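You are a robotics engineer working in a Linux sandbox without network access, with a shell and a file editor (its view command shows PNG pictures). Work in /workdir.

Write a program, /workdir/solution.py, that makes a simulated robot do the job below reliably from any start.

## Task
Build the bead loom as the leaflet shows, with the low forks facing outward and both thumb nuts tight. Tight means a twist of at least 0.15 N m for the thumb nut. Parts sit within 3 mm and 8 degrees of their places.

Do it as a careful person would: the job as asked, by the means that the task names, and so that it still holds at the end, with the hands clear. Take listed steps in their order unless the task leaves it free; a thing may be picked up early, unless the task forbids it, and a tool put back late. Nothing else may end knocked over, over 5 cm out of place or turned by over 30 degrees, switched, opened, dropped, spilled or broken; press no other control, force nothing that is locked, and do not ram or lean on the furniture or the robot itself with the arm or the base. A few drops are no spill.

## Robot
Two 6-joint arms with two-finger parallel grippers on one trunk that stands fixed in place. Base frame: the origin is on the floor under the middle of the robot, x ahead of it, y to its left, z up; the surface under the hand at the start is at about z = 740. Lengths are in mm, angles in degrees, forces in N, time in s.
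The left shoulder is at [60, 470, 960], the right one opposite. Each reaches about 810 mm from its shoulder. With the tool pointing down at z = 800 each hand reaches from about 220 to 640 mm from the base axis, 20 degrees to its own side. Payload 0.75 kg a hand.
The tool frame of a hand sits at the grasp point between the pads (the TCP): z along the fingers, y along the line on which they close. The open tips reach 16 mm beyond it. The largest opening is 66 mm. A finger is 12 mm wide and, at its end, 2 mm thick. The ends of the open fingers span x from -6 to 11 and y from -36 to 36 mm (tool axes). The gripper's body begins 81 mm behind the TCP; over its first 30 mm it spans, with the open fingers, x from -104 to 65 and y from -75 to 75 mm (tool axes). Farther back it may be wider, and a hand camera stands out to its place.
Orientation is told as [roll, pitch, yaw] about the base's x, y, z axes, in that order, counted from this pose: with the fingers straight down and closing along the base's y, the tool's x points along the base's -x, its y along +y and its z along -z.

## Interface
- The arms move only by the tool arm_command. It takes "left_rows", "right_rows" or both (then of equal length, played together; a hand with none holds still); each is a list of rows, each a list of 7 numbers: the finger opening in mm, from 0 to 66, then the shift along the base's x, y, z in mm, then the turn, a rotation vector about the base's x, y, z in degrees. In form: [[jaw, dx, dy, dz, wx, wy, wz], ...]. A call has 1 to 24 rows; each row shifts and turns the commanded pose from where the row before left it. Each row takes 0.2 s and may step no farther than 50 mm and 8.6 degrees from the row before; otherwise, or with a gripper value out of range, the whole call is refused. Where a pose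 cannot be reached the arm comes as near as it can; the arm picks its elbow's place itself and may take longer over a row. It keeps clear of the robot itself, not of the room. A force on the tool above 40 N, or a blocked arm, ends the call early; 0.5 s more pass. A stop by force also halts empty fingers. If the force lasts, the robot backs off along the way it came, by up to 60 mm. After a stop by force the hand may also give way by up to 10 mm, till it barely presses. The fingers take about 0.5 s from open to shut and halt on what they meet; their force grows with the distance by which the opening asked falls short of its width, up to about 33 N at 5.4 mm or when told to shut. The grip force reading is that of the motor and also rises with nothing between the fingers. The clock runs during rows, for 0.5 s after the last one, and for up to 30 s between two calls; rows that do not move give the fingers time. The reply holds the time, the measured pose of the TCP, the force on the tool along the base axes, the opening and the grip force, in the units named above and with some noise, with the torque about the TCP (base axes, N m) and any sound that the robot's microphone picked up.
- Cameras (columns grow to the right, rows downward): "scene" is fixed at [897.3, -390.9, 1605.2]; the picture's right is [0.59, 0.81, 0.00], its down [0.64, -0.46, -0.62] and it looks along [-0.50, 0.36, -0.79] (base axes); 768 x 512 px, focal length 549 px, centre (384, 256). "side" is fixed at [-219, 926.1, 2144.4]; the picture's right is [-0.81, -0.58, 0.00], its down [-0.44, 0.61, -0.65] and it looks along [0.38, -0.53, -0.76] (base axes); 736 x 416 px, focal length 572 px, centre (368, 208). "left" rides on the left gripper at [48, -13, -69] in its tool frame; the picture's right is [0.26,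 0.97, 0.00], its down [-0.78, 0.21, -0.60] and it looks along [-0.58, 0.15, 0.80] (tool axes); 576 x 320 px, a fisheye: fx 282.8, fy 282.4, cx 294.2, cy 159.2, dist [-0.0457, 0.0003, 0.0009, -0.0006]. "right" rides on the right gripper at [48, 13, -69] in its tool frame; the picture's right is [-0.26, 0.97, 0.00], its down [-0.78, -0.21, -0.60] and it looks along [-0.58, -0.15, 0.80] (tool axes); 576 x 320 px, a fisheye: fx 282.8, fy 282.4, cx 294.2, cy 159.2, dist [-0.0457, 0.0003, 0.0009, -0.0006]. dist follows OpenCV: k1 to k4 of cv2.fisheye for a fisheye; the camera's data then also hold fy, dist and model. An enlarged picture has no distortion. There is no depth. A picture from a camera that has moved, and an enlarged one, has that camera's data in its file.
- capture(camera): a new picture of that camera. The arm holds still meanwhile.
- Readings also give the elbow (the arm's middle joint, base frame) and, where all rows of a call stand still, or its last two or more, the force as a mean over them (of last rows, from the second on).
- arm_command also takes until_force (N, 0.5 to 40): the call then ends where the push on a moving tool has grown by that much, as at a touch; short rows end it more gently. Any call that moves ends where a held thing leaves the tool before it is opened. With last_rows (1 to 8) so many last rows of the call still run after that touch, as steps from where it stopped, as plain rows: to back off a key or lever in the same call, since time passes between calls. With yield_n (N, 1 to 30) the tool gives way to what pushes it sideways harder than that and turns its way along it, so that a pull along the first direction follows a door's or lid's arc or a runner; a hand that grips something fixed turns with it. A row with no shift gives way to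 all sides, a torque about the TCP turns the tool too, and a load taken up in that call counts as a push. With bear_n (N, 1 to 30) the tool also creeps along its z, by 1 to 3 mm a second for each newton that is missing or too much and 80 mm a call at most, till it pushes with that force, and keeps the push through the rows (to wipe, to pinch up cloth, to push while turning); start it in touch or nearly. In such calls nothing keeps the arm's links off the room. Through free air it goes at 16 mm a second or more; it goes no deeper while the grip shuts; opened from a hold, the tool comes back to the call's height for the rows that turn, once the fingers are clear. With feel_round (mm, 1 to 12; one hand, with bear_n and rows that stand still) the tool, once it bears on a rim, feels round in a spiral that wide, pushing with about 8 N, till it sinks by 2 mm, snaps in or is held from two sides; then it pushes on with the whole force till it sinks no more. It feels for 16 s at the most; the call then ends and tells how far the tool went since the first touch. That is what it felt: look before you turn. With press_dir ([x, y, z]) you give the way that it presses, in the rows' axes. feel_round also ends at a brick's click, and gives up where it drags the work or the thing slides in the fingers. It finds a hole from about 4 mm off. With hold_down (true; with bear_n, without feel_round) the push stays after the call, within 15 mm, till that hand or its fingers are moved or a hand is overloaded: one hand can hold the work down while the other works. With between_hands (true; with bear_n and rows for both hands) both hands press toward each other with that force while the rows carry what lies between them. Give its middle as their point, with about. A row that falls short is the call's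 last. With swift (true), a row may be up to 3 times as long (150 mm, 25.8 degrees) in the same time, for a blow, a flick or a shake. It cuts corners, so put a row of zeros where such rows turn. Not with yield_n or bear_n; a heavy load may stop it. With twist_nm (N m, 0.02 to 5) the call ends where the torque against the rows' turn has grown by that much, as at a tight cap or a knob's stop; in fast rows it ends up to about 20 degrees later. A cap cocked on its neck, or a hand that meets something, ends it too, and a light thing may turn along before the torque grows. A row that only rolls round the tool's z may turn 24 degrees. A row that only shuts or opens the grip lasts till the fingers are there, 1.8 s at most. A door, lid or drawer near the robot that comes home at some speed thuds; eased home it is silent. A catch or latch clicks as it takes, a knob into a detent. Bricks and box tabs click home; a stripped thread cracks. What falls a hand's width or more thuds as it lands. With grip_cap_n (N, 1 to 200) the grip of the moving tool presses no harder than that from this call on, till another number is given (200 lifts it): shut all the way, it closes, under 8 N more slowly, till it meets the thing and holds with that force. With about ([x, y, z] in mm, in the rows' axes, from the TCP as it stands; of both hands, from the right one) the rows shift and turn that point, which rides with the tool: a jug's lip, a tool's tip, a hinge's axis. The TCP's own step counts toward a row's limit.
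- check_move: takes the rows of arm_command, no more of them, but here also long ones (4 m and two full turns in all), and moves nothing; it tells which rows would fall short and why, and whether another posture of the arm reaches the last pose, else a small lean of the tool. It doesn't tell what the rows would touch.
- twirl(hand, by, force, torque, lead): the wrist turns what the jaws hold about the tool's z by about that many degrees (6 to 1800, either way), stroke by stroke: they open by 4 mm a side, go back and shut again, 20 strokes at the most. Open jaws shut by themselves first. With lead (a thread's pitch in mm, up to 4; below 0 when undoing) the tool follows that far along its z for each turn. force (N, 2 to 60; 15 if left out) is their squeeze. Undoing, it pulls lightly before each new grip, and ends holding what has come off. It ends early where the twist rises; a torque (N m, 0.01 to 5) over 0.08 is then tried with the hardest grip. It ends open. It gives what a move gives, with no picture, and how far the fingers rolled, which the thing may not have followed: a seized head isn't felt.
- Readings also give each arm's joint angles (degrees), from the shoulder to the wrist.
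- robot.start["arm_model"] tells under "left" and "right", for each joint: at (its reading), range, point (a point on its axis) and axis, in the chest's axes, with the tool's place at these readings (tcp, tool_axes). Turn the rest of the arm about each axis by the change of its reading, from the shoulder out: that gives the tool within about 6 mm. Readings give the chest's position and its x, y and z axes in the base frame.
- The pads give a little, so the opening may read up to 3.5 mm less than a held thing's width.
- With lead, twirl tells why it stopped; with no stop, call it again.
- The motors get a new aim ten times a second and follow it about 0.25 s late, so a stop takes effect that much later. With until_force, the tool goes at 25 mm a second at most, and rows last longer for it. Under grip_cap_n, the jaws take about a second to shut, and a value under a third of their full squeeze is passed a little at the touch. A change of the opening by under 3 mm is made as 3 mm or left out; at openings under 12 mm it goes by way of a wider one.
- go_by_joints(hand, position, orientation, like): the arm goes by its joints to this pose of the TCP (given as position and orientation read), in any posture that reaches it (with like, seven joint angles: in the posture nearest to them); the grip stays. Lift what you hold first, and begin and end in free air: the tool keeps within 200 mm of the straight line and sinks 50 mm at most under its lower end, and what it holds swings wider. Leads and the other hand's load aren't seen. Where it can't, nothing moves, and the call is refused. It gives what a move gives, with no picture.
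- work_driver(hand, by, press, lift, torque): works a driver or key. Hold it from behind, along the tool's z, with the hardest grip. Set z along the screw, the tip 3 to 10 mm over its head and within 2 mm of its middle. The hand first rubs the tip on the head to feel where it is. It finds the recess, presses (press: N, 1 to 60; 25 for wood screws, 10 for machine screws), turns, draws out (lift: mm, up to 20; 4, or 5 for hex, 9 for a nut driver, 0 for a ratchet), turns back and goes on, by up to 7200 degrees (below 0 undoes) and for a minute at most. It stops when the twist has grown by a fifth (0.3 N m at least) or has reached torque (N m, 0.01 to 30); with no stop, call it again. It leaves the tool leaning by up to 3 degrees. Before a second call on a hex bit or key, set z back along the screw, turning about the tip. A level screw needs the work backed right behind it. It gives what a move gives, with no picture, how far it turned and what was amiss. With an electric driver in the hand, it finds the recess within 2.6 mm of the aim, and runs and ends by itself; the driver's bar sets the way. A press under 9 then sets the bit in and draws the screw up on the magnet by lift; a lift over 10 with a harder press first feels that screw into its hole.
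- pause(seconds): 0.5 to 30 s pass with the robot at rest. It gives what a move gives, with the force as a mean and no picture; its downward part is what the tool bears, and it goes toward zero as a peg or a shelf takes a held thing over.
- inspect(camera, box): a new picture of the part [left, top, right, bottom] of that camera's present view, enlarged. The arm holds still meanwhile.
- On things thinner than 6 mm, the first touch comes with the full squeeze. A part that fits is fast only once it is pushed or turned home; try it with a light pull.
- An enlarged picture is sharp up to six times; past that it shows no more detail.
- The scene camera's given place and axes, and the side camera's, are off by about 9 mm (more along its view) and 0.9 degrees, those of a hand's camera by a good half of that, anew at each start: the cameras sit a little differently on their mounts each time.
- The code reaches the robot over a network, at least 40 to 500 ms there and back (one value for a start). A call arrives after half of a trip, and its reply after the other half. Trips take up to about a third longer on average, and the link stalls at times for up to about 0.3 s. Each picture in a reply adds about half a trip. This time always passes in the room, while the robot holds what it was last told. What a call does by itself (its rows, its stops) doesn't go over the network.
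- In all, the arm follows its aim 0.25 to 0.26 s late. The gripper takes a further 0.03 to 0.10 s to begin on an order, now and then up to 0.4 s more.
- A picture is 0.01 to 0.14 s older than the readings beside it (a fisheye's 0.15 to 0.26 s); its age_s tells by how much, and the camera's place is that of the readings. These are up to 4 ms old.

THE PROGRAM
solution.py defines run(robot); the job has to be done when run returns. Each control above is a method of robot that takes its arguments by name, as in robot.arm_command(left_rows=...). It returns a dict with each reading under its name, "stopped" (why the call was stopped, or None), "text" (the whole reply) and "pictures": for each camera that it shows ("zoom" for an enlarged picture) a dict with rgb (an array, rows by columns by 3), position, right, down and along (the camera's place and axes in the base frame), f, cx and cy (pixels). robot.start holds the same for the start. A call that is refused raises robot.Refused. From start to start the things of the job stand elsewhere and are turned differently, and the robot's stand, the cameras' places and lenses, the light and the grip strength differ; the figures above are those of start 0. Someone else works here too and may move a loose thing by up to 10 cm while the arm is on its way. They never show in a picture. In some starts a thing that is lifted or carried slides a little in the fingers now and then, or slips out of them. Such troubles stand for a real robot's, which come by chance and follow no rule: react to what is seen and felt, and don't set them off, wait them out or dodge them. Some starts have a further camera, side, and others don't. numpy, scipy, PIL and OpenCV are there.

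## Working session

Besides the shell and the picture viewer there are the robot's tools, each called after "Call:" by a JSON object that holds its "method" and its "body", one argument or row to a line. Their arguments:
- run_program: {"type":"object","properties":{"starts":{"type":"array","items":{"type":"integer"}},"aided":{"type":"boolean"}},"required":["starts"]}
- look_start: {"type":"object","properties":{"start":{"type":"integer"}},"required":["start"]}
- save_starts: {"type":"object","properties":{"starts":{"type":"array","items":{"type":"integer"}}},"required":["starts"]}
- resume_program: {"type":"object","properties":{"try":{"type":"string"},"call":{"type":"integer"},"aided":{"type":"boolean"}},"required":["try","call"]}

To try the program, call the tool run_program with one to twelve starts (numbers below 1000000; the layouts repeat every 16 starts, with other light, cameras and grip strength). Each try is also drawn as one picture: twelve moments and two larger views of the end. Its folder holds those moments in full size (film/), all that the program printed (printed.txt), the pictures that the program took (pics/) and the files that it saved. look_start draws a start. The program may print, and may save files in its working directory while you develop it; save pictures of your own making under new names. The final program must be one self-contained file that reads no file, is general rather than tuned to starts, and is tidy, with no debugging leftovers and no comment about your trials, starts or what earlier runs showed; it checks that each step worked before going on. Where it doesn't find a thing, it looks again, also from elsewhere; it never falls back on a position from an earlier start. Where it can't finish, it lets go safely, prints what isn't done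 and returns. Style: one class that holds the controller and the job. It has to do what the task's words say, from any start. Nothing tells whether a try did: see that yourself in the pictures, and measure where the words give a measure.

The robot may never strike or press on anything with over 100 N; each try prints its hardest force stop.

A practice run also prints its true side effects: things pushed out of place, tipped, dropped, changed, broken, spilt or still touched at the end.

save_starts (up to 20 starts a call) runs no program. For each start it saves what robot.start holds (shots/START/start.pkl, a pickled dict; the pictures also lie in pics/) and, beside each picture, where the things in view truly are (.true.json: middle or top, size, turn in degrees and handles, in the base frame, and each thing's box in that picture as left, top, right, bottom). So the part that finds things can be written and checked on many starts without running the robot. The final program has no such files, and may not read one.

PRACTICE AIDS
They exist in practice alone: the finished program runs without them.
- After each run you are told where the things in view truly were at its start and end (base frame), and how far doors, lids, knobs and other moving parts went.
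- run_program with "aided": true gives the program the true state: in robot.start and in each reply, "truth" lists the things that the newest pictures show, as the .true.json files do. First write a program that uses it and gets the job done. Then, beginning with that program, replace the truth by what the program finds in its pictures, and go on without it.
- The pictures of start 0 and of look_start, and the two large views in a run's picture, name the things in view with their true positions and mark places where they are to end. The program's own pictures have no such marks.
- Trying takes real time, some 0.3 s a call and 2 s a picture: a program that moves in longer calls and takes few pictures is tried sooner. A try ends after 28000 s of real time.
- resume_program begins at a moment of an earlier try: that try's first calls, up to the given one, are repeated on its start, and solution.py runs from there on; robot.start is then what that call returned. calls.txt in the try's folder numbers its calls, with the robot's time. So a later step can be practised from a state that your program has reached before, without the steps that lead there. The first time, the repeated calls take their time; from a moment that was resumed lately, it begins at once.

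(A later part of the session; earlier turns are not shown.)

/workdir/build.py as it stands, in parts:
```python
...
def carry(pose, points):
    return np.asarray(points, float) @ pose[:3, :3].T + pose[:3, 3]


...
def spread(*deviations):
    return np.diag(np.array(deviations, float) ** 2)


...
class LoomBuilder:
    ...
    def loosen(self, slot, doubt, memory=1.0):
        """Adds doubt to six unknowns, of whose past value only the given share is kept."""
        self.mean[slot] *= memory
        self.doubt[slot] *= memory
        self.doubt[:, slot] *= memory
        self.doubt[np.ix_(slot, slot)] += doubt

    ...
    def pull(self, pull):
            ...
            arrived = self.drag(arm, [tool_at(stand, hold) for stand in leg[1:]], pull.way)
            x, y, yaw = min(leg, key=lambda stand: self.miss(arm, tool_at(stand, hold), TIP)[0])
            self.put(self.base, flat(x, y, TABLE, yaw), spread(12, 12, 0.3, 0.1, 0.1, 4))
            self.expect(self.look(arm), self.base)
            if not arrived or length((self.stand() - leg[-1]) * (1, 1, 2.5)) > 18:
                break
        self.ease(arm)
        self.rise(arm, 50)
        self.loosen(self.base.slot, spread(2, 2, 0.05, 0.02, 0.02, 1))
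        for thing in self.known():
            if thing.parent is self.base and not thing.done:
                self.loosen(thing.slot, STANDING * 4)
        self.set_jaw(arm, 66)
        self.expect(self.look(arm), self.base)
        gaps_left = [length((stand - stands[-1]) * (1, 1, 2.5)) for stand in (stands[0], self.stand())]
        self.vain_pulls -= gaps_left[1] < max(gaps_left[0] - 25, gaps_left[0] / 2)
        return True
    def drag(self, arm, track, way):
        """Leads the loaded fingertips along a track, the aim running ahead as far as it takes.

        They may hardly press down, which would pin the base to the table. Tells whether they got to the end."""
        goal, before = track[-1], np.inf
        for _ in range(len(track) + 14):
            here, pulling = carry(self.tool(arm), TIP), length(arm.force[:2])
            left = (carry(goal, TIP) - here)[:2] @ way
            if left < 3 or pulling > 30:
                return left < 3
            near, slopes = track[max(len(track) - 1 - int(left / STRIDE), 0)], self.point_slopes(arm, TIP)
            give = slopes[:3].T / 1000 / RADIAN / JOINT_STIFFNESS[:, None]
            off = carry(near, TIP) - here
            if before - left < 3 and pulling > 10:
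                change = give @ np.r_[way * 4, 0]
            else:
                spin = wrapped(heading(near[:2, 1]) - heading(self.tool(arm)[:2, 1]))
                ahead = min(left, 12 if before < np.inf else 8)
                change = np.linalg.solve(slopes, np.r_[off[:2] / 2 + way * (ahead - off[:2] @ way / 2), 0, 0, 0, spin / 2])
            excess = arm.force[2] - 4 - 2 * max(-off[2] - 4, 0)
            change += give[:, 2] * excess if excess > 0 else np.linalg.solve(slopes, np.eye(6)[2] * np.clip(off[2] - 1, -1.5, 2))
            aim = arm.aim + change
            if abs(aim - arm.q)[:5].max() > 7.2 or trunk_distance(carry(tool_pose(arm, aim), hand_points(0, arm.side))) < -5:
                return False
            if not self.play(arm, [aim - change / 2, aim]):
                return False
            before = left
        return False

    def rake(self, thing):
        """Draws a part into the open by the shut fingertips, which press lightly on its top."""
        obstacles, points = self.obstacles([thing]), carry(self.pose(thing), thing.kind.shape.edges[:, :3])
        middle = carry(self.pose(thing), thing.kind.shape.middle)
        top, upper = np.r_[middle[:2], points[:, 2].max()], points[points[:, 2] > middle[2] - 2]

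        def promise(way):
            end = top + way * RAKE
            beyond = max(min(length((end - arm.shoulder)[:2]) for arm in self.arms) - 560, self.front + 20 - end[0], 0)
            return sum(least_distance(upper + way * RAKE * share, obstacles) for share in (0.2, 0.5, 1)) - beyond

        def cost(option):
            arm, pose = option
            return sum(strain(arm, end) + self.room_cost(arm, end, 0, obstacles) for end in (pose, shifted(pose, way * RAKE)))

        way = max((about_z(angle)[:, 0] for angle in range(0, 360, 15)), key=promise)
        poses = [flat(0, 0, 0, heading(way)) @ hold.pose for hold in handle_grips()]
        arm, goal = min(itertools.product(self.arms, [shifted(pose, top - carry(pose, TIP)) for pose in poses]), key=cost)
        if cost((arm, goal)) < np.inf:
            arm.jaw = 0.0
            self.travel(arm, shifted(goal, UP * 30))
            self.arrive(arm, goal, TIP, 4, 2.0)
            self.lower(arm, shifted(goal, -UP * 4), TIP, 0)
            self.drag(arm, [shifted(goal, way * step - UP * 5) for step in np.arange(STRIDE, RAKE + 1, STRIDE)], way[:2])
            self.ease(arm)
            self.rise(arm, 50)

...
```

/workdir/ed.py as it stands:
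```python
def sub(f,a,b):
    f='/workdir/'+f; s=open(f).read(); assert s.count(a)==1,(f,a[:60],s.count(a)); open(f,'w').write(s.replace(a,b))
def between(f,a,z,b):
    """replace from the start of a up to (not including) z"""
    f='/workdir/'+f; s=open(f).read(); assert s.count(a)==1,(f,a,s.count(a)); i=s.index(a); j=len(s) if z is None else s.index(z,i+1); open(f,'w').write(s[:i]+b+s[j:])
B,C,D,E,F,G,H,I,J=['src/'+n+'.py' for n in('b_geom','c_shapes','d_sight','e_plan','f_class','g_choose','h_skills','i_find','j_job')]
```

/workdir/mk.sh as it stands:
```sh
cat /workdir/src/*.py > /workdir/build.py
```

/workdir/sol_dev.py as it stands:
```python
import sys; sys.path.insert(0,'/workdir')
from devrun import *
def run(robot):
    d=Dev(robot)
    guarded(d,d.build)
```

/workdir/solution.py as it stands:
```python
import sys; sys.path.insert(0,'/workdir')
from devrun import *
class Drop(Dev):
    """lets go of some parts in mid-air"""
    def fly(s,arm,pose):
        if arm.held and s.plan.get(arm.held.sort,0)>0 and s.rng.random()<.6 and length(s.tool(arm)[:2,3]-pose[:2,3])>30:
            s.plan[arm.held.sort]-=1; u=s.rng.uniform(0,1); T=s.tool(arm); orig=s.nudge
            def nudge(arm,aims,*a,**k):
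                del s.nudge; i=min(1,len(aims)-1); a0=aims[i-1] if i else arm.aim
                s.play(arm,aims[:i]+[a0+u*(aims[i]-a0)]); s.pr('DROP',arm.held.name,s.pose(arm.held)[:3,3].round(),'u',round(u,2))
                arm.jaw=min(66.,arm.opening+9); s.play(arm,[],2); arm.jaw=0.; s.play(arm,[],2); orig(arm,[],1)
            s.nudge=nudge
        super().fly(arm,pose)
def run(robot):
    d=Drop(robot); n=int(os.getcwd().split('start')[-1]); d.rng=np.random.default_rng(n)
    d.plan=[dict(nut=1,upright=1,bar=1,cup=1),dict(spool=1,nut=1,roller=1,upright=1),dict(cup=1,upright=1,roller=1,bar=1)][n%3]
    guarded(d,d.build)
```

View /workdir/v/a.png

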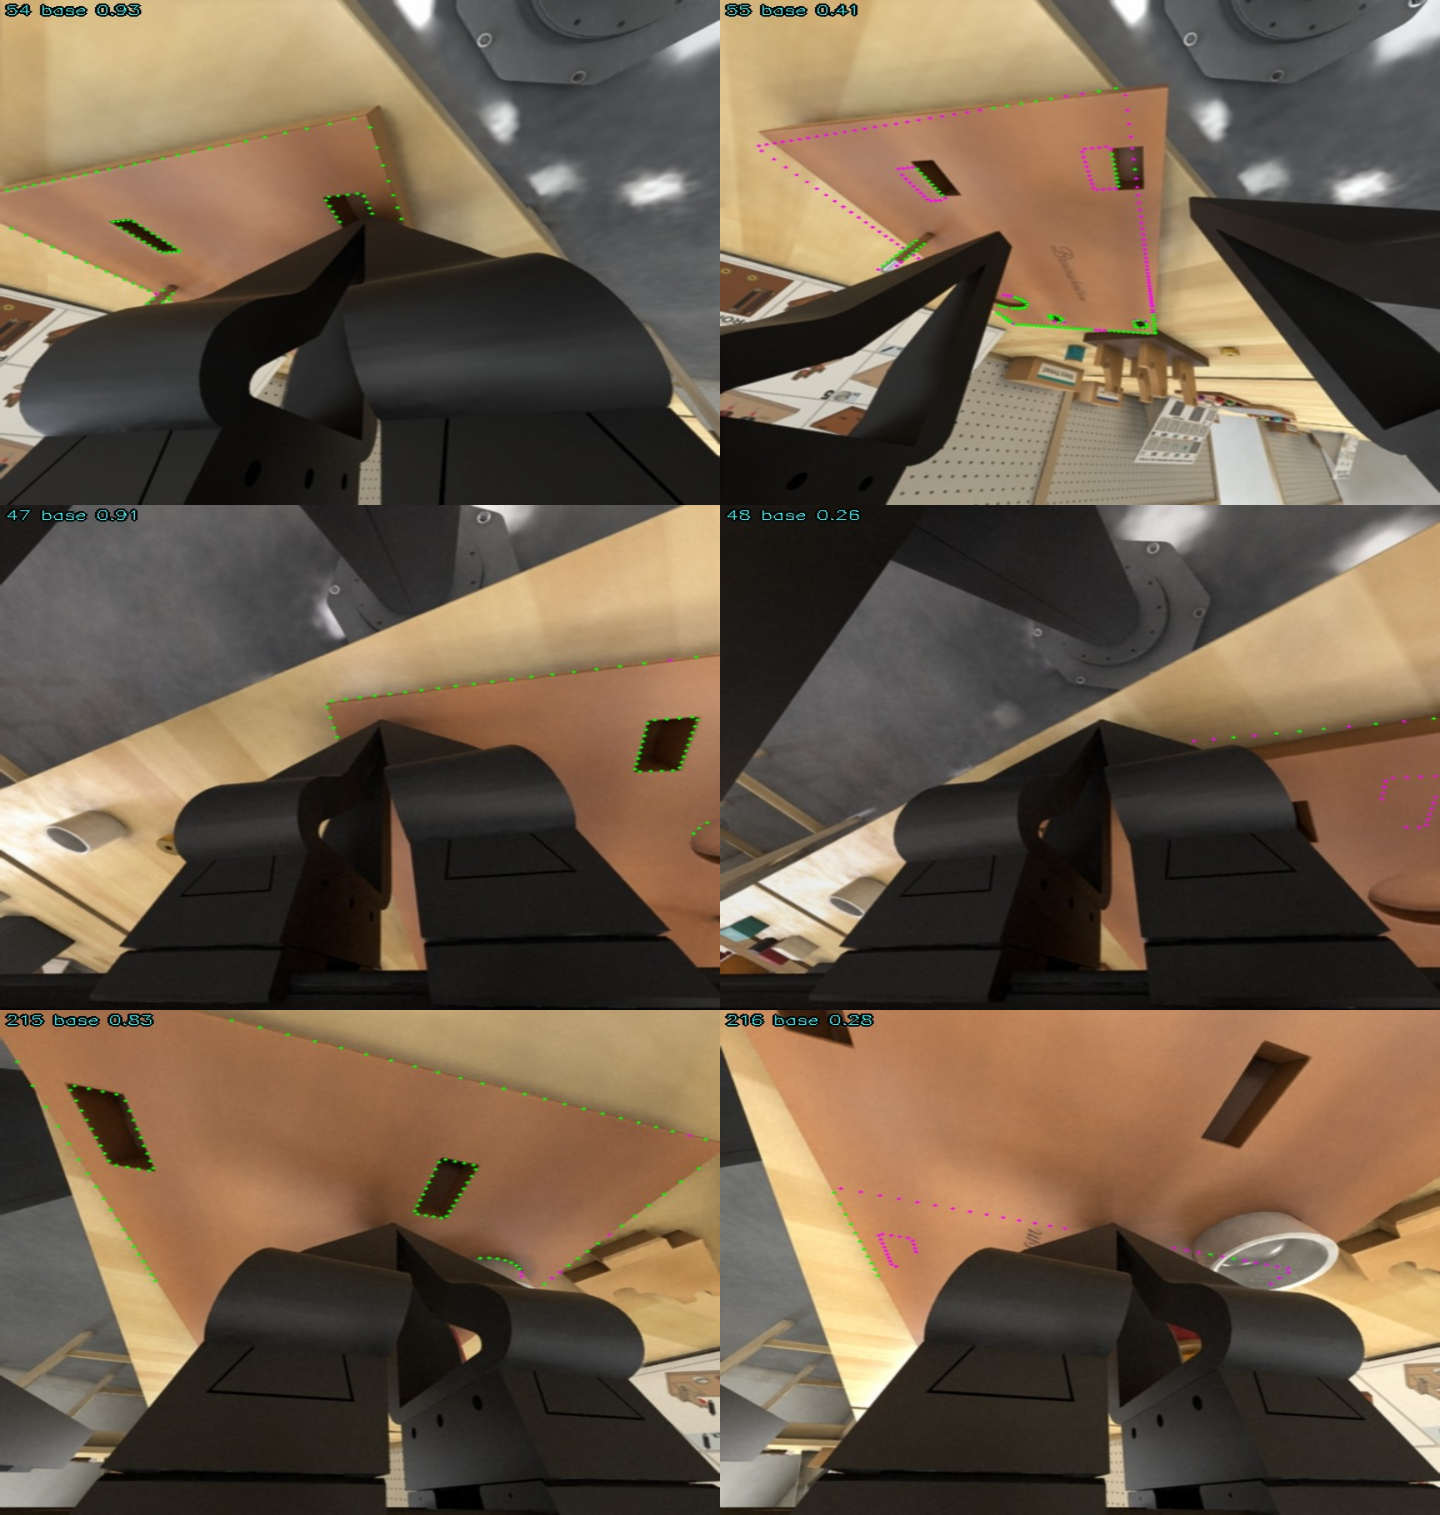

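```bash
cd /workdir; python3 - <<'E'
from ed import *
sub(H,"""            off = carry(near, TIP) - here
""","""            off = carry(near, TIP) - here
            if off[2] < -8.5:
                return False
""")
sub(H,"excess = arm.force[2] - 4 - 2 * max(-off[2] - 4, 0)","excess = arm.force[2] - 4 - 3 * max(-off[2] - 2, 0)")
sub(H,"""They may hardly press down, which would pin the base to the table. Tells whether they got to the end.""","""They may hardly press down, which would pin the base to the table, nor ride up. Tells whether they got to the end.""")
sub(H,"self.loosen(self.base.slot, spread(2, 2, 0.05, 0.02, 0.02, 1))","self.loosen(self.base.slot, spread(7, 7, 0.05, 0.02, 0.02, 2.5))")
sub(H,"way * step - UP * 5)","way * step - UP * 3)")
E
for s in 40:456 42:398 42:290; do r=${s%:*}; c=${s#*:}; echo == $s; grep -n "^\[$c\] REPORT" -B14 -A4 runs/049_start$r/log.txt | cut -c1-150; done
```

```text
== 40:456
220-[414]   fit106 pic62 thumb nut score 0.89 proof 0.89 n 81 sur 0.3 [ 0.1  0.   0.1 -0.  -0.1  0. ]
221-[417]   stroke 270.0 True q6 134 M 0.11 w 22.5 g 32.9 off [ 1.9 -0.1 19.5] z 57.3
222-[420]   fit107 pic63 base score 0.85 proof 0.85 n 166 sur 0.8 [ 0.2  0.  -0.1  0.  -0.1  0.1]
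223-[420]   fit108 pic63 thumb nut score 0.91 proof 0.91 n 82 sur 0.4 [ 0.1 -0.  -0.1 -0.1 -0.1  0. ]
224-[424]   !! arm_command stopped in row 4 (right hand): the torque grew by the amount asked; the commanded pose is now the measured one ['stopped in
225-[425]   stroke 270.0 False q6 -115 M -0.06 w 22.3 g 33.1 off [ 2.   0.4 18. ] z 56.4
226-[428]   fit109 pic64 base score 0.85 proof 0.85 n 166 sur 1.4 [ 0.2  0.5 -0.3  0.  -0.1  0. ]
227-[428]   fit110 pic64 thumb nut score 0.89 proof 0.89 n 82 sur 0.3 [ 0.1 -0.   0.2  0.1 -0.   0. ]
228-[435]   stroke 14 True q6 -122 M 0.32 w 23.0 g 33.3 off [ 4.3 -1.3 20.6] z 56.3
229-[439]   stroke 14 True q6 -121 M 0.35 w 22.8 g 32.5 off [ 3.9 -0.9 19.7] z 56.3
230-[443]   stroke 14 True q6 -120 M 0.42 w 22.5 g 32.7 off [ 3.1 -1.5 20.7] z 56.3
231-[447]   stroke 14 True q6 -119 M 0.08 w 21.6 g 33.0 off [ 1.  -1.  23.3] z 56.3
232-[451]   stroke 14 True q6 -110 M 0.25 w 20.0 g 33.0 off [-2.1 -0.4 24.6] z 56.3
233-[455]   !! arm_command stopped in row 2 (right hand): the held thing left the tool; the commanded pose is now the measured one ['stopped in row 2 
234:[456] REPORT Setback: the thumb nut has left the fingers.
235-[464]   fit111 pic65 base score 0.85 proof 0.85 n 130 sur 5.0 [-5.8  3.3 -0.3 -0.1 -0.1 -1.5]
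236-[464]   fit112 pic65 thumb nut score 0.90 proof 0.90 n 61 sur 0.7 [-0.6  0.5  0.8  1.5  0.2  0. ]
237-[470]   fit113 pic66 thumb nut score 0.96 proof 0.96 n 48 sur 0.8 [-0.3  0.2  0.2 -0.4 -0.7  0. ]
238-[470] RECOG thumb nut True [413. -16. 803.] 130
== 42:398
211-[358]   fit101 pic54 thumb nut score 0.80 proof 0.80 n 83 sur 0.4 [ 0.   0.1  0.   0.1 -0.1  0. ]
212-[361]   stroke 270.0 True q6 -135 M 0.16 w 22.3 g 26.1 off [ 2.3 -0.1 19.8] z 60.0
213-[364]   fit102 pic55 base score 0.85 proof 0.85 n 157 sur 1.3 [ 0.1 -0.6 -0.2 -0.1 -0.  -0. ]
214-[364]   fit103 pic55 thumb nut score 0.79 proof 0.79 n 80 sur 0.3 [-0.   0.   0.  -0.1 -0.   0. ]
215-[369]   stroke 270.0 True q6 -135 M 0.15 w 22.3 g 25.8 off [ 0.6  2.5 15.6] z 59.3
216-[372]   fit104 pic56 base score 0.85 proof 0.85 n 164 sur 1.1 [0.6 2.1 0.1 0.  0.  0.6]
217-[372]   fit105 pic56 thumb nut score 0.77 proof 0.77 n 85 sur 0.4 [ 0.1 -0.  -0.2  0.   0.1  0. ]
218-[380]   stroke 270.0 True q6 -136 M 0.14 w 22.3 g 26.0 off [ 0.7  6.5 17.4] z 58.3
219-[383]   fit106 pic57 base score 0.85 proof 0.85 n 172 sur 2.4 [2.7 4.7 0.1 0.  0.  1.6]
220-[383]   fit107 pic57 thumb nut score 0.81 proof 0.81 n 83 sur 0.3 [-0.  -0.   0.2  0.1 -0.  -0. ]
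221-[389]   stroke 270.0 True q6 -135 M 0.09 w 22.5 g 26.2 off [-1.1  2.2 18.1] z 57.7
222-[392]   fit108 pic58 base score 0.86 proof 0.86 n 150 sur 1.5 [ 2.3  0.9  0.2 -0.  -0.   0.9]
223-[392]   fit109 pic58 thumb nut score 0.82 proof 0.82 n 78 sur 0.4 [ 0.  -0.1  0.4 -0.1 -0.1 -0. ]
224-[397]   !! arm_command stopped in row 7 (left hand): the held thing left the tool; the commanded pose is now the measured one ['stopped in row 7 (
225:[398] REPORT Setback: the thumb nut has left the fingers.
226-[406]   fit110 pic59 base score 0.83 proof 0.83 n 171 sur 2.6 [ 2.8  1.2  0.2 -0.   0.1  0.9]
227-[406]   fit111 pic59 thumb nut score 0.87 proof 0.87 n 54 sur 0.3 [ 0.5 -0.2 -0.5 -0.2 -0.2  0. ]
228-[409]   fit112 pic60 thumb nut score 0.95 proof 0.95 n 51 sur 1.8 [-0.1  1.6  0.1  1.2 -0.1 -0. ]
229-[409] RECOG thumb nut True [452.  73. 804.] 130
== 42:290
166-[252]   fit76 pic42 thumb nut score 0.95 proof 0.95 n 54 sur 1.1 [ 3.  -6.5 -0.2 -0.   0.1  0. ]
167-[258]   settle 0 [0.19 0.02] rot [-0.1  0.1  0.2] 5 calls
168-[262] DROP thumb nut [426.  65. 848.] u 0.86
169-[265] REPORT Setback: the thumb nut has left the fingers.
170-[272]   fit77 pic43 base score 0.89 proof 0.89 n 166 sur 1.4 [-0.3 -0.3  0.6 -0.1  0.1 -0.1]
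171-[272]   fit78 pic43 thumb nut score 0.39 proof 0.39 n 40 sur 3.7 [-3.4 -3.1 -7.4  4.6 -3.9 -0. ]
172-[272]   fit79 pic43 thumb nut score 0.41 proof 0.41 n 60 sur 3.3 [-3.6  4.3 -5.4 -1.7 -2.   0.1]
173-[272]   match thumb nut pic43 close 1s 0.80@393,67,27/180/t180 0.76@393,68,27/-3/t0 0.37@392,68,32/140/t90
174-[272]   fit80 pic43 thumb nut score 0.81 proof 0.81 n 82 sur 0.5 [  0.    0.    0.3   0.    0.  -10.5]
175-[277]   fit81 pic44 thumb nut score 0.75 proof 0.75 n 68 sur 0.8 [ 0.4 -0.5 -0.  -0.1 -0.1  0.1]
176-[277] RECOG thumb nut True [426.  65. 854.] 130
177-[277] MOVE thumb nut [398. 342. 740.] left lean 0 w 24 cost 0.5 to seat [-68. -62.  56.]
178-[282]   fit82 pic45 thumb nut score 0.77 proof 0.77 n 60 sur 0.8 [ 0.3  0.5  0.1 -0.   0.   0.2]
179-[288]   settle 0 [ 0.33 -0.53] rot [-0.4 -0.1  0.7] 5 calls
180:[290] REPORT Setback: the grip on the thumb nut missed.
181-[297]   fit83 pic46 base score 0.92 proof 0.75 n 82 sur 0.4 [-0.  -0.  -0.3  0.  -0.  -0. ]
182-[297]   fit84 pic46 parts block score 0.74 proof 0.74 n 408 sur 1.2 [ 0.1  0.1  0.8 -0.  -0.1  0. ]
183-[297]   match thumb nut pic46 close 1s 0.78@447,385,6/-0/t0 0.54@449,386,7/-180/t180 0.48@448,384,12/-171/t90
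184-[297]   fit85 pic46 thumb nut score 0.80 proof 0.78 n 39 sur 0.1 [ 0. -0. -0. -0.  0. -0.]
```

```bash
cd /workdir; for d in runs/03[5-9]_* runs/04[0-9]_*; do f=$d/log.txt; [ -f $f ] || continue; n=$(grep -c DROP $f); [ $n = 0 ] || continue; echo "$(basename $d) $(grep REPORT $f | sed 's/.*REPORT //; s/Setback: //; s/the //g' | cut -c1-42 | tr '\n' '|' | cut -c1-250)"; done | tail -42
```

```text
035_start9 
036_start9 
037_start3 
038_start3 
039_start17 
040_start16 teal spool is not seen where it should be.|thumb nut has left fingers.|base is not seen where it should be.|
040_start17 The loom is built.|
041_start18 The loom is built.|
041_start19 grip on thumb nut missed.|The loom is built.|
041_start20 arm was stopped.|thumb nut is not seen where it should be.|thumb nut is not seen where it should be.|no grip brings thumb nut to its place.|grip on thumb nut missed.|no grip brings thumb nut to its place.|thumb nut is not seen where it should be.|no 
041_start21 arm was stopped.|teal spool is not seen where it should be.|The loom is built.|
041_start22 arm was stopped.|arm was stopped.|arm was stopped.|base is not seen where it should be.|arm was stopped.|arm was stopped.|arm was stopped.|arm was stopped.|arm was stopped.|arm was stopped.|arm was stopped.|arm was stopped.|arm was stopped.|arm was s
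041_start23 grip on thumb nut missed.|thumb nut has left fingers.|The loom is built.|
042_start20 hand did not come to rest at its goal.|hand did not come to rest at its goal.|hand did not come to rest at its goal.|hand did not come to rest at its goal.|hand did not come to rest at its goal.|hand did not come to rest at its goal.|hand did not com
042_start22 The loom is built.|
042_start24 grip on thumb nut missed.|hand did not come to rest at its goal.|The loom is built.|
042_start25 The loom is built.|
042_start26 hand did not come to rest at its goal.|hand did not come to rest at its goal.|hand did not come to rest at its goal.|hand did not come to rest at its goal.|hand did not come to rest at its goal.|hand did not come to rest at its goal.|hand did not com
042_start27 grip on thumb nut missed.|grip on thumb nut missed.|The loom is built.|
043_start20 teal spool is not seen where it should be.|The loom is built.|
043_start26 The loom is built.|
043_start28 grip on thumb nut missed.|The loom is built.|
043_start29 Refused: 66.1 is not a number from 0 to 66|
043_start30 grip on thumb nut missed.|The loom is built.|
043_start31 The loom is built.|
046_start33 hand did not come to rest at its goal.|
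047_start37 no grip brings thumb nut to its place.|no grip brings thumb nut to its place.|no grip brings thumb nut to its place.|no grip brings thumb nut to its place.|no grip brings thumb nut to its place.|no grip brings thumb nut to its place.|no grip brings t
048_start37 thumb nut does not get to its place.|
```

```bash
cd /workdir; sh mk.sh; cp sol_dev.py solution.py; python3 -c "import solution"; cat dev.py | head -20; cat ls.sh
```

```text
import sys,pickle,glob,json,time; sys.path.insert(0,'/workdir')
_src=''.join(open(_f).read() for _f in sorted(glob.glob('/workdir/src/*.py'))); exec(compile(_src,'/workdir/build.py','exec'))
from mont import mont
np.set_printoptions(precision=2,suppress=True,linewidth=190)
def read_pose(r,h):
    a=r[h+'_orientation']; return frame(r[h+'_position'],about_z(a[2])@about_y(a[1])@about_x(a[0])@TOOL_DOWN)
def P(run,n): return pickle.load(open(glob.glob(f'/workdir/runs/{run:03d}_*')[0]+f'/p{n:03d}.pkl','rb'))
def bgr(view): return np.clip(np.exp(view.image)-25,0,255).astype('u1')[...,::-1].copy()
def draw(view,items,im=None,k=1,text=''):
    if im is None: im=cv2.resize(bgr(view),None,fx=k,fy=k,interpolation=cv2.INTER_CUBIC)
    for shape,pose,bl,*c in items:
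        p,t=contours(view,shape,pose,bl)
        if not len(p): continue
        px,n=imaged(view,pose,p,t); o,m=edge_offsets(view,px,n,1.2)
        for u,mm in zip(px,m):
            cv2.circle(im,tuple(int(round(((x+.5)*k-.5)*16)) for x in u),int(16*1.0),c[0] if c else ((0,255,0) if mm>.4 else (255,0,255)),-1,cv2.LINE_AA,4)
    if text: cv2.putText(im,text,(4,16),0,.5,(0,0,0),3); cv2.putText(im,text,(4,16),0,.5,(255,255,0),1)
    return im
def rectify(view,pose,x0,x1,y0,y1,res,grid=10):
    xs=np.arange(x0,x1,res); ys=np.arange(y1,y0,-res); X,Y=np.meshgrid(xs,ys)
#!/bin/bash
# short summary of a run: ls.sh run [start]
for d in /workdir/runs/$(printf %03d $1)_start${2:-*}; do echo "== $(basename $d) calls $(tail -1 $d/log.txt | cut -d' ' -f1) moves $(grep -c MOVE $d/log.txt) pulls $(grep -c 'PULL' $d/log.txt) stirs $(grep -c STIR $d/log.txt)"; grep -h "REPORT\|Error\|sits.*False\|!!" $d/log.txt | grep -v "torque grew" | cut -c1-130 | head -14; grep -h tighten $d/log.txt | python3 -c "
import sys,numpy as np
print('   twists',[round(float(np.sort(a[0])[-3:].mean()-np.mean(a[1])),2) for l in sys.stdin for a in [eval(l.split('tighten')[1])]])"; done
```

Call:
{"method": "run_program", "body": {
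  "starts": [56,54,60,52,55,46]
}}

```text
start 56: the program ran to its end; ended at 2037 s after 1239 calls; force stops 0; side effects: none; picture: runs/050_start56/film.png
truly, at the start (base frame, mm): loom base middle [559.0, 45.0, 773.0], turned 96.0 degrees; loom upright middle [575.0, 408.0, 790.0], turned -94.0 degrees; loom upright middle [504.0, 413.0, 790.0], turned -94.0 degrees; loom upright middle [568.0, 312.0, 790.0], turned -94.0 degrees; loom upright middle [497.0, 317.0, 790.0], turned -94.0 degrees; warp roller middle [555.0, -183.0, 761.0], turned -86.0 degrees; spring bar middle [559.0, -233.0, 759.0], turned -86.0 degrees; warp roller middle [562.0, -283.0, 761.0], turned -86.0 degrees; spring bar middle [566.0, -333.0, 759.0], turned -86.0 degrees; teal thread spool middle [679.0, 341.0, 758.0], turned 28.0 degrees; red thread spool middle [456.0, -377.0, 758.0], turned 4.0 degrees; bead cup middle [383.0, -206.0, 754.0], turned 135.0 degrees; thumb nut middle [401.0, 121.0, 746.0], turned 99.0 degrees; thumb nut middle [383.0, -45.0, 746.0], turned 46.0 degrees; parts block middle [536.0, 367.0, 749.0], turned -94.0 degrees; bar cradle middle [561.0, -259.0, 751.0], turned -86.0 degrees
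truly, at the end (base frame, mm): loom base middle [380.0, -65.0, 773.0], turned 89.0 degrees; loom upright middle [403.0, 61.0, 792.0], turned 89.0 degrees; loom upright middle [303.0, 63.0, 792.0], turned 89.0 degrees; loom upright middle [298.0, -189.0, 792.0], turned -91.0 degrees; loom upright middle [398.0, -191.0, 792.0], turned -91.0 degrees; warp roller middle [348.0, -203.0, 791.0], turned -91.0 degrees; spring bar middle [348.0, -173.0, 827.0], turned -91.0 degrees; warp roller middle [353.0, 75.0, 791.0], turned -91.0 degrees; spring bar middle [353.0, 45.0, 827.0], turned -91.0 degrees; teal thread spool middle [441.0, -134.0, 778.0], turned -34.0 degrees; red thread spool middle [442.0, -68.0, 778.0], turned 32.0 degrees; bead cup middle [442.0, -1.0, 767.0], turned -119.0 degrees; thumb nut middle [441.0, -134.0, 802.0], turned 175.0 degrees; thumb nut middle [442.0, -68.0, 802.0], turned 155.0 degrees; teal bracelet box middle [385.0, -880.0, 753.0], turned -88.0 degrees; white earring box middle [472.0, -768.0, 753.0], turned -94.0 degrees
The loom is built.

start 54: the program ran to its end; ended at 1294 s after 926 calls; force stops 0; side effects: none; picture: runs/050_start54/film.png
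truly, at the start (base frame, mm): loom base middle [469.0, -35.0, 773.0], turned 18.0 degrees; loom upright middle [634.0, 320.0, 790.0], turned -83.0 degrees; loom upright middle [563.0, 311.0, 790.0], turned -83.0 degrees; loom upright middle [647.0, 225.0, 790.0], turned -83.0 degrees; loom upright middle [575.0, 216.0, 790.0], turned -83.0 degrees; warp roller middle [519.0, -255.0, 761.0], turned -86.0 degrees; spring bar middle [523.0, -305.0, 759.0], turned -86.0 degrees; warp roller middle [526.0, -355.0, 761.0], turned -86.0 degrees; spring bar middle [529.0, -405.0, 759.0], turned -86.0 degrees; teal thread spool middle [317.0, 198.0, 758.0], turned -17.0 degrees; red thread spool middle [315.0, -235.0, 758.0], turned -3.0 degrees; bead cup middle [400.0, -279.0, 754.0], turned 169.0 degrees; thumb nut middle [381.0, 278.0, 746.0], turned 122.0 degrees; thumb nut middle [393.0, -462.0, 746.0], turned 55.0 degrees; bar cradle middle [524.0, -331.0, 751.0], turned -86.0 degrees; parts block middle [604.0, 272.0, 749.0], turned -83.0 degrees
truly, at the end (base frame, mm): loom base middle [402.0, -9.0, 773.0], turned 3.0 degrees; loom upright middle [272.0, 64.0, 792.0], turned -178.0 degrees; loom upright middle [529.0, -23.0, 792.0], turned 3.0 degrees; loom upright middle [277.0, -36.0, 792.0], turned -177.0 degrees; loom upright middle [524.0, 77.0, 792.0], turned 3.0 degrees; warp roller middle [262.0, 15.0, 791.0], turned 3.0 degrees; spring bar middle [292.0, 16.0, 827.0], turned 3.0 degrees; warp roller middle [539.0, 28.0, 791.0], turned 3.0 degrees; spring bar middle [510.0, 28.0, 827.0], turned -177.0 degrees; teal thread spool middle [336.0, -75.0, 778.0], turned -117.0 degrees; red thread spool middle [404.0, -71.0, 778.0], turned 2.0 degrees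; bead cup middle [471.0, -65.0, 767.0], turned 141.0 degrees; thumb nut middle [337.0, -75.0, 802.0], turned -171.0 degrees; thumb nut middle [403.0, -71.0, 802.0], turned -147.0 degrees; white earring box middle [422.0, -818.0, 753.0], turned -94.0 degrees; teal bracelet box middle [335.0, -930.0, 753.0], turned -88.0 degrees
The loom is built.

start 60: the program ran to its end; ended at 1825 s after 1073 calls; force stops 0; side effects: none; picture: runs/050_start60/film.png
truly, at the start (base frame, mm): loom base middle [459.0, -39.0, 773.0], turned 174.0 degrees; loom upright middle [603.0, 361.0, 790.0], turned -114.0 degrees; loom upright middle [538.0, 390.0, 790.0], turned -114.0 degrees; loom upright middle [564.0, 273.0, 790.0], turned -114.0 degrees; loom upright middle [499.0, 303.0, 790.0], turned -114.0 degrees; warp roller middle [566.0, -220.0, 761.0], turned -102.0 degrees; spring bar middle [555.0, -269.0, 759.0], turned -102.0 degrees; warp roller middle [545.0, -318.0, 761.0], turned -102.0 degrees; spring bar middle [534.0, -367.0, 759.0], turned -102.0 degrees; teal thread spool middle [356.0, 212.0, 758.0], turned 141.0 degrees; red thread spool middle [385.0, -224.0, 758.0], turned 121.0 degrees; bead cup middle [326.0, -347.0, 754.0], turned 159.0 degrees; thumb nut middle [619.0, 192.0, 746.0], turned -68.0 degrees; thumb nut middle [365.0, -278.0, 746.0], turned -73.0 degrees; bar cradle middle [550.0, -294.0, 751.0], turned -102.0 degrees
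truly, at the end (base frame, mm): loom base middle [419.0, 54.0, 773.0], turned 180.0 degrees; loom upright middle [293.0, 75.0, 792.0], turned 180.0 degrees; loom upright middle [546.0, 74.0, 792.0], turned 0.0 degrees; loom upright middle [293.0, -26.0, 792.0], turned 180.0 degrees; loom upright middle [545.0, -27.0, 792.0], turned 0.0 degrees; warp roller middle [558.0, 23.0, 791.0], turned 0.0 degrees; spring bar middle [310.0, 26.0, 827.0], turned 0.0 degrees; warp roller middle [280.0, 26.0, 791.0], turned 0.0 degrees; spring bar middle [529.0, 23.0, 827.0], turned 180.0 degrees; teal thread spool middle [487.0, 116.0, 778.0], turned -164.0 degrees; red thread spool middle [422.0, 116.0, 778.0], turned -59.0 degrees; bead cup middle [353.0, 114.0, 767.0], turned 22.0 degrees; thumb nut middle [421.0, 116.0, 802.0], turned 55.0 degrees; thumb nut middle [487.0, 115.0, 802.0], turned 65.0 degrees; white earring box middle [422.0, -818.0, 753.0], turned -94.0 degrees; teal bracelet box middle [335.0, -930.0, 753.0], turned -88.0 degrees
Setback: the upright does not go in.
The loom is built.

start 52: the program ran to its end; ended at 1344 s after 967 calls; force stops 0; side effects: none; picture: runs/050_start52/film.png
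truly, at the start (base frame, mm): loom base middle [479.0, 24.0, 773.0], turned -92.0 degrees; loom upright middle [636.0, 372.0, 790.0], turned -72.0 degrees; loom upright middle [567.0, 350.0, 790.0], turned -72.0 degrees; loom upright middle [665.0, 281.0, 790.0], turned -72.0 degrees; loom upright middle [597.0, 259.0, 790.0], turned -72.0 degrees; warp roller middle [589.0, -222.0, 761.0], turned -62.0 degrees; spring bar middle [612.0, -266.0, 759.0], turned -62.0 degrees; warp roller middle [635.0, -310.0, 761.0], turned -62.0 degrees; spring bar middle [659.0, -355.0, 759.0], turned -62.0 degrees; teal thread spool middle [624.0, 138.0, 758.0], turned -173.0 degrees; red thread spool middle [464.0, -243.0, 758.0], turned 161.0 degrees; bead cup middle [452.0, -487.0, 754.0], turned -180.0 degrees; thumb nut middle [425.0, 374.0, 746.0], turned -79.0 degrees; thumb nut middle [403.0, -189.0, 746.0], turned 91.0 degrees; parts block middle [615.0, 319.0, 749.0], turned -72.0 degrees
truly, at the end (base frame, mm): loom base middle [426.0, -27.0, 773.0], turned -84.0 degrees; loom upright middle [420.0, -154.0, 792.0], turned -84.0 degrees; loom upright middle [492.0, 107.0, 792.0], turned 96.0 degrees; loom upright middle [393.0, 96.0, 792.0], turned 96.0 degrees; loom upright middle [520.0, -143.0, 792.0], turned -84.0 degrees; warp roller middle [442.0, 114.0, 791.0], turned -84.0 degrees; spring bar middle [443.0, 85.0, 827.0], turned -84.0 degrees; warp roller middle [473.0, -162.0, 791.0], turned -84.0 degrees; spring bar middle [469.0, -132.0, 827.0], turned -84.0 degrees; teal thread spool middle [357.0, 33.0, 778.0], turned -168.0 degrees; red thread spool middle [365.0, -32.0, 778.0], turned -178.0 degrees; bead cup middle [374.0, -99.0, 767.0], turned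 -129.0 degrees; thumb nut middle [357.0, 34.0, 802.0], turned -14.0 degrees; thumb nut middle [364.0, -32.0, 802.0], turned -107.0 degrees; white earring box middle [472.0, -818.0, 753.0], turned -94.0 degrees; teal bracelet box middle [385.0, -930.0, 753.0], turned -88.0 degrees
Setback: the grip on the thumb nut missed.
The loom is built.

start 55: the program ran to its end; ended at 1448 s after 984 calls; force stops 0; side effects: none; picture: runs/050_start55/film.png
truly, at the start (base frame, mm): loom base middle [561.0, -33.0, 773.0], turned -98.0 degrees; loom upright middle [594.0, 304.0, 790.0], turned -83.0 degrees; loom upright middle [522.0, 296.0, 790.0], turned -83.0 degrees; loom upright middle [605.0, 209.0, 790.0], turned -83.0 degrees; loom upright middle [534.0, 200.0, 790.0], turned -83.0 degrees; warp roller middle [585.0, -282.0, 761.0], turned -77.0 degrees; spring bar middle [597.0, -331.0, 759.0], turned -77.0 degrees; warp roller middle [608.0, -379.0, 761.0], turned -77.0 degrees; spring bar middle [620.0, -428.0, 759.0], turned -77.0 degrees; teal thread spool middle [674.0, 333.0, 758.0], turned 118.0 degrees; red thread spool middle [395.0, -80.0, 758.0], turned 54.0 degrees; bead cup middle [346.0, -368.0, 754.0], turned -105.0 degrees; thumb nut middle [348.0, 177.0, 746.0], turned 60.0 degrees; thumb nut middle [564.0, -515.0, 746.0], turned 177.0 degrees
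truly, at the end (base frame, mm): loom base middle [409.0, -34.0, 773.0], turned -96.0 degrees; loom upright middle [401.0, 93.0, 792.0], turned 84.0 degrees; loom upright middle [501.0, 83.0, 792.0], turned 85.0 degrees; loom upright middle [376.0, -158.0, 792.0], turned -96.0 degrees; loom upright middle [476.0, -167.0, 792.0], turned -96.0 degrees; warp roller middle [451.0, 101.0, 791.0], turned -95.0 degrees; spring bar middle [450.0, 72.0, 827.0], turned -95.0 degrees; warp roller middle [426.0, -175.0, 791.0], turned -95.0 degrees; spring bar middle [429.0, -146.0, 827.0], turned -95.0 degrees; teal thread spool middle [354.0, 39.0, 778.0], turned 82.0 degrees; red thread spool middle [347.0, -27.0, 778.0], turned 68.0 degrees; bead cup middle [342.0, -94.0, 767.0], turned -70.0 degrees; thumb nut middle [354.0, 40.0, 802.0], turned 159.0 degrees; thumb nut middle [347.0, -26.0, 802.0], turned -23.0 degrees; white earring box middle [472.0, -868.0, 753.0], turned -94.0 degrees
The loom is built.

start 46: the program ran to its end; ended at 1684 s after 1053 calls; force stops 0; side effects: none; picture: runs/050_start46/film.png
truly, at the start (base frame, mm): loom base middle [541.0, -8.0, 773.0], turned -92.0 degrees; loom upright middle [651.0, 354.0, 790.0], turned -106.0 degrees; loom upright middle [582.0, 374.0, 790.0], turned -106.0 degrees; loom upright middle [625.0, 262.0, 790.0], turned -106.0 degrees; loom upright middle [556.0, 282.0, 790.0], turned -106.0 degrees; warp roller middle [580.0, -260.0, 761.0], turned -114.0 degrees; spring bar middle [559.0, -306.0, 759.0], turned -114.0 degrees; warp roller middle [538.0, -351.0, 761.0], turned -114.0 degrees; spring bar middle [518.0, -397.0, 759.0], turned -114.0 degrees; teal thread spool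 middle [373.0, 257.0, 758.0], turned 74.0 degrees; red thread spool middle [407.0, -281.0, 758.0], turned -54.0 degrees; bead cup middle [692.0, -172.0, 754.0], turned 74.0 degrees; thumb nut middle [467.0, 387.0, 746.0], turned 16.0 degrees; thumb nut middle [391.0, -82.0, 746.0], turned -91.0 degrees; bar cradle middle [548.0, -329.0, 751.0], turned -114.0 degrees; parts block middle [605.0, 322.0, 749.0], turned -106.0 degrees
truly, at the end (base frame, mm): loom base middle [399.0, -45.0, 773.0], turned -91.0 degrees; loom upright middle [382.0, 81.0, 792.0], turned 89.0 degrees; loom upright middle [483.0, 79.0, 792.0], turned 88.0 degrees; loom upright middle [376.0, -171.0, 792.0], turned -91.0 degrees; loom upright middle [476.0, -173.0, 792.0], turned -91.0 degrees; warp roller middle [426.0, -184.0, 791.0], turned -92.0 degrees; spring bar middle [428.0, -155.0, 827.0], turned -92.0 degrees; warp roller middle [434.0, 93.0, 791.0], turned 89.0 degrees; spring bar middle [432.0, 63.0, 827.0], turned -92.0 degrees; teal thread spool middle [338.0, 23.0, 778.0], turned 40.0 degrees; red thread spool middle [338.0, -42.0, 778.0], turned -17.0 degrees; bead cup middle [338.0, -110.0, 767.0], turned -146.0 degrees; thumb nut middle [339.0, 24.0, 802.0], turned 68.0 degrees; thumb nut middle [337.0, -42.0, 802.0], turned 32.0 degrees; white earring box middle [472.0, -818.0, 753.0], turned -94.0 degrees; teal bracelet box middle [385.0, -930.0, 753.0], turned -88.0 degrees
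Setback: the red spool is not seen where it should be.
The loom is built.
```

```bash
cd /workdir; ./ls.sh 50; grep -h "MOVE\|PULL\|pulled" runs/050_start56/log.txt | cut -c1-130 | head -50
```

```text
== 050_start46 calls [1053] moves 17 pulls 2 stirs 12
[175] REPORT Setback: the red spool is not seen where it should be.
[1053] REPORT The loom is built.
   twists [0.32, 0.41, 0.37, 0.29]
== 050_start52 calls [967] moves 17 pulls 1 stirs 7
[70] REPORT Setback: the grip on the thumb nut missed.
[967] REPORT The loom is built.
   twists [0.35, 0.38, 0.34, 0.42]
== 050_start54 calls [926] moves 15 pulls 1 stirs 5
[926] REPORT The loom is built.
   twists [0.38, 0.35, 0.42, 0.41]
== 050_start55 calls [984] moves 16 pulls 2 stirs 7
[984] REPORT The loom is built.
   twists [0.35, 0.31, 0.26, 0.33]
== 050_start56 calls [1239] moves 20 pulls 6 stirs 2
[1239] REPORT The loom is built.
   twists [0.32, 0.38, 0.34, 0.37]
== 050_start60 calls [1073] moves 17 pulls 1 stirs 16
[732] REPORT Setback: the upright does not go in.
[1073] REPORT The loom is built.
   twists [0.36, 0.39, 0.4, 0.34]
[61] MOVE thumb nut [381. -48. 740.] right lean 0 w 24 cost 3.3 to table [ 520. -425.  740.]
[91] MOVE thumb nut [398. 119. 740.] left lean 0 w 24 cost 3.2 to table [395. 300. 740.]
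[122] MOVE bead cup [ 381. -209.  740.] right lean 0 w 42 cost 3.2 to table [ 380. -350.  740.]
[155] PULL right [-122.   80.   20.] [556.6  42.3  96.3] -> [440.   38.6  66. ]
[197]   pulled [467.4  37.9  65.3]
[197] PULL left [122. -20.  20.] [467.4  37.9  65.3] -> [429.2  -7.3  67.7]
[230]   pulled [426.5  -7.9  67.9]
[230] PULL left [122. -20.  20.] [426.5  -7.9  67.9] -> [390.   47.9  85.3]
[268]   pulled [389.7  42.5  84.2]
[268] PULL left [122.  80.  20.] [389.7  42.5  84.2] -> [376.4  34.7  89.9]
[294]   pulled [375.   38.6  89.9]
[294] PULL right [-122.  -20.   20.] [375.   38.6  89.9] -> [381.  -70.5  87.1]
[330]   pulled [377.7 -61.8  87.4]
[330] PULL left [122.  80.  20.] [377.7 -61.8  87.4] -> [378.5 -77.5  90.1]
[358]   pulled [378.2 -74.   89.8]
[358] MOVE red spool [ 453. -380.  740.] right lean 0 w 33 cost 0.2 to seat [ -2. -62.  20.]
[401] MOVE teal spool [675. 338. 740.] left lean -18 w 33 cost 4.8 to base [30. 35. 20.]
[433] MOVE teal spool [344. -44. 760.] right lean 0 w 33 cost 0.1 to seat [-68. -62.  20.]
[481] MOVE thumb nut [ 520. -425.  740.] right lean 0 w 24 cost 0.2 to seat [ -2. -62.  56.]
[638] MOVE thumb nut [394. 299. 740.] left lean 0 w 24 cost 3.3 to base [70. 75. 20.]
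[672] MOVE thumb nut [306.  -2. 760.] right lean 0 w 24 cost 0.0 to seat [-68. -62.  56.]
[824] MOVE bead cup [ 381. -349.  740.] right lean -18 w 42 cost 1.2 to seat [ 66. -60.  13.]
[862] MOVE upright [493. 318. 758.] left lean 0 w 12 cost 3.8 to base [70. 55. 34.]
[893] MOVE upright [324.   2. 774.] right lean 0 w 12 cost 0.3 to seat [-122.  -20.   20.]
[936] MOVE upright [571. 409. 758.] left lean 0 w 12 cost 0.3 to seat [122. -20.  20.]
[976] MOVE upright [565. 313. 758.] left lean 0 w 12 cost 3.8 to base [70. 55. 34.]
[1006] MOVE upright [323.   2. 774.] right lean 0 w 12 cost 0.3 to seat [-122.   80.   20.]
[1049] MOVE upright [500. 414. 758.] left lean 0 w 12 cost 0.3 to seat [122.  80.  20.]
[1087] MOVE warp roller [ 560. -287.  761.] right lean 0 w 22 cost 0.8 to seat [139.  30.  51.]
[1126] MOVE warp roller [ 552. -187.  760.] right lean -10 w 22 cost 0.4 to seat [-139.   30.   51.]
[1160] MOVE spring bar [ 564. -336.  759.] right lean 0 w 12 cost 0.4 to seat [109.  30.  86.]
[1198] MOVE spring bar [ 556. -237.  759.] right lean 0 w 12 cost 0.2 to seat [-109.   30.   86.]
```

```bash
cd /workdir; grep -n "does not go in" -B62 runs/050_start60/log.txt | grep -v "fit.*base score" | cut -c1-130 | head -60
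```

```text
303-[616]   fit149 pic74 upright(held) score 0.67 proof 0.67 n 96 sur 0.4 [-0.6 -0.5  0.8 -0.9  0.4 -1. ]
305-[618]   fit151 pic75 upright(held) score 0.70 proof 0.70 n 100 sur 0.3 [ 0.1  0.1 -0.   0.4 -0.1  0. ]
306-[618]   fit152 pic75 upright(held) score 0.70 proof 0.70 n 101 sur 0.1 [ 0.1  0.1 -0.   0.4 -0.1  0. ]
307-[623]   settle 2.0 [0.66 0.95] rot [ 0.2 -0.1  0.1] 4 calls
308-[625]   lower [0.7  0.13] F [-7.2  9.9  6.5] 2 calls
310-[631]   fit154 pic76 upright score 0.69 proof 0.69 n 144 sur 1.3 [-0.2  0.9 -0.1 -0.1 -0.2  1.1]
311-[631] MOVE upright [388.  36. 774.] right lean -27 w 12 cost 3.5 to seat [-122.   80.   20.]
313-[637]   fit156 pic77 upright score 0.73 proof 0.73 n 134 sur 1.7 [ 0.1  0.4  0.2 -0.1  0.1 -0.1]
314-[643]   settle 0 [ 0.47 -0.26] rot [ 0.2  0.2 -0. ] 5 calls
316-[649]   fit158 pic78 upright(held) score 0.83 proof 0.83 n 109 sur 3.1 [-0.4 -1.4 -0.1  0.3  0.7 -4.4]
317-[649]   fit159 pic78 upright(held) score 0.84 proof 0.84 n 109 sur 2.2 [-0.4 -1.4 -0.1  0.3  0.7 -4.4]
319-[651]   fit161 pic79 upright(held) score 0.82 proof 0.82 n 108 sur 0.4 [-0.2 -0.1 -0.   0.1  0.3 -0.2]
320-[651]   fit162 pic79 upright(held) score 0.82 proof 0.82 n 108 sur 0.1 [-0.3 -0.1 -0.   0.1  0.3 -0.2]
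321-[657]   settle 16.0 [ 0.42 13.68] rot [-0.4 -0.6 -0.4] 5 calls
322-[661]   lower [ 0.72 13.27] F [-8.6 -9.7  8.9] 4 calls
323-[662]   STIR 2.0 [ 1.28 13.27]
324-[663]   STIR 4.0 [ 0.9  13.22]
325-[664]   STIR 6.0 [ 0.67 12.43]
326-[665]   STIR 8.0 [ 0.4  12.19]
328-[671]   fit164 pic80 upright(held) score 0.87 proof 0.87 n 110 sur 1.3 [-0.1  0.1  0.8 -0.3 -0.4  0.3]
329-[671]   fit165 pic80 upright(held) score 0.87 proof 0.87 n 110 sur 0.4 [-0.1  0.2  0.9 -0.3 -0.5  0.4]
331-[673]   fit167 pic81 upright(held) score 0.84 proof 0.84 n 110 sur 0.7 [-0.1  0.1 -0.   0.   0.1  0.2]
332-[673]   fit168 pic81 upright(held) score 0.84 proof 0.84 n 112 sur 0.3 [-0.1  0.1 -0.   0.   0.1  0.2]
333-[678]   settle 16.0 [ 0.56 16.13] rot [ 0.1 -0.5 -0. ] 4 calls
334-[683]   lower [ 2.23 14.45] F [ 2.5  3.9 10.2] 5 calls
335-[684]   STIR 2.0 [ 2.31 14.46]
336-[685]   STIR 4.0 [ 1.23 12.97]
337-[686]   lower [ 1.06 12.82] F [-5.3 -5.9 10.4] 1 calls
338-[687]   STIR 6.0 [ 0.91 12.64]
339-[688]   STIR 8.0 [ 0.46 12.09]
341-[694]   fit170 pic82 upright(held) score 0.89 proof 0.89 n 109 sur 1.2 [ 0.3  0.1  0.6 -0.3 -0.9  0.3]
342-[694]   fit171 pic82 upright(held) score 0.89 proof 0.89 n 100 sur 0.3 [ 0.3  0.1  0.6 -0.3 -0.9  0.3]
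344-[696]   fit173 pic83 upright(held) score 0.84 proof 0.84 n 105 sur 0.5 [-0.2  0.1  0.1  0.1 -0.3 -0.1]
345-[696]   fit174 pic83 upright(held) score 0.84 proof 0.84 n 105 sur 0.2 [-0.3  0.1  0.   0.1 -0.  -0.1]
346-[701]   settle 16.0 [ 0.61 15.79] rot [-0.2  0.1 -0.2] 4 calls
347-[705]   lower [ 1.26 13.61] F [ 0.3  3.4 10.7] 4 calls
348-[706]   STIR 2.0 [ 5.29 14.33]
349-[707]   STIR 4.0 [ 1.47 13.09]
350-[708]   lower [ 1.39 12.97] F [-10.9 -13.9   7.4] 1 calls
351-[709]   STIR 6.0 [ 1.14 12.9 ]
352-[710]   STIR 8.0 [ 0.26 12.52]
354-[716]   fit176 pic84 upright(held) score 0.87 proof 0.87 n 109 sur 0.9 [ 0.2  0.1  0.6 -0.1 -0.7  0.2]
355-[716]   fit177 pic84 upright(held) score 0.87 proof 0.87 n 108 sur 0.2 [ 0.2  0.1  0.6 -0.1 -0.7  0.2]
357-[718]   fit179 pic85 upright(held) score 0.84 proof 0.84 n 106 sur 0.5 [-0.2 -0.1 -0.2  0.   0.8 -0. ]
358-[718]   fit180 pic85 upright(held) score 0.84 proof 0.84 n 107 sur 0.2 [-0.2 -0.1 -0.2 -0.   0.9 -0.1]
359-[724]   settle 16.0 [ 0.19 13.61] rot [-0.3  0.  -0.3] 5 calls
360-[725]   lower [ 0.94 13.8 ] F [1.9 3.9 9.6] 1 calls
361-[726]   STIR 2.0 [ 0.66 13.01]
362-[727]   STIR 4.0 [ 0.73 12.93]
363-[728]   STIR 6.0 [ 0.58 12.73]
364-[729]   STIR 8.0 [ 6.34 14.18]
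365:[732] REPORT Setback: the upright does not go in.
```

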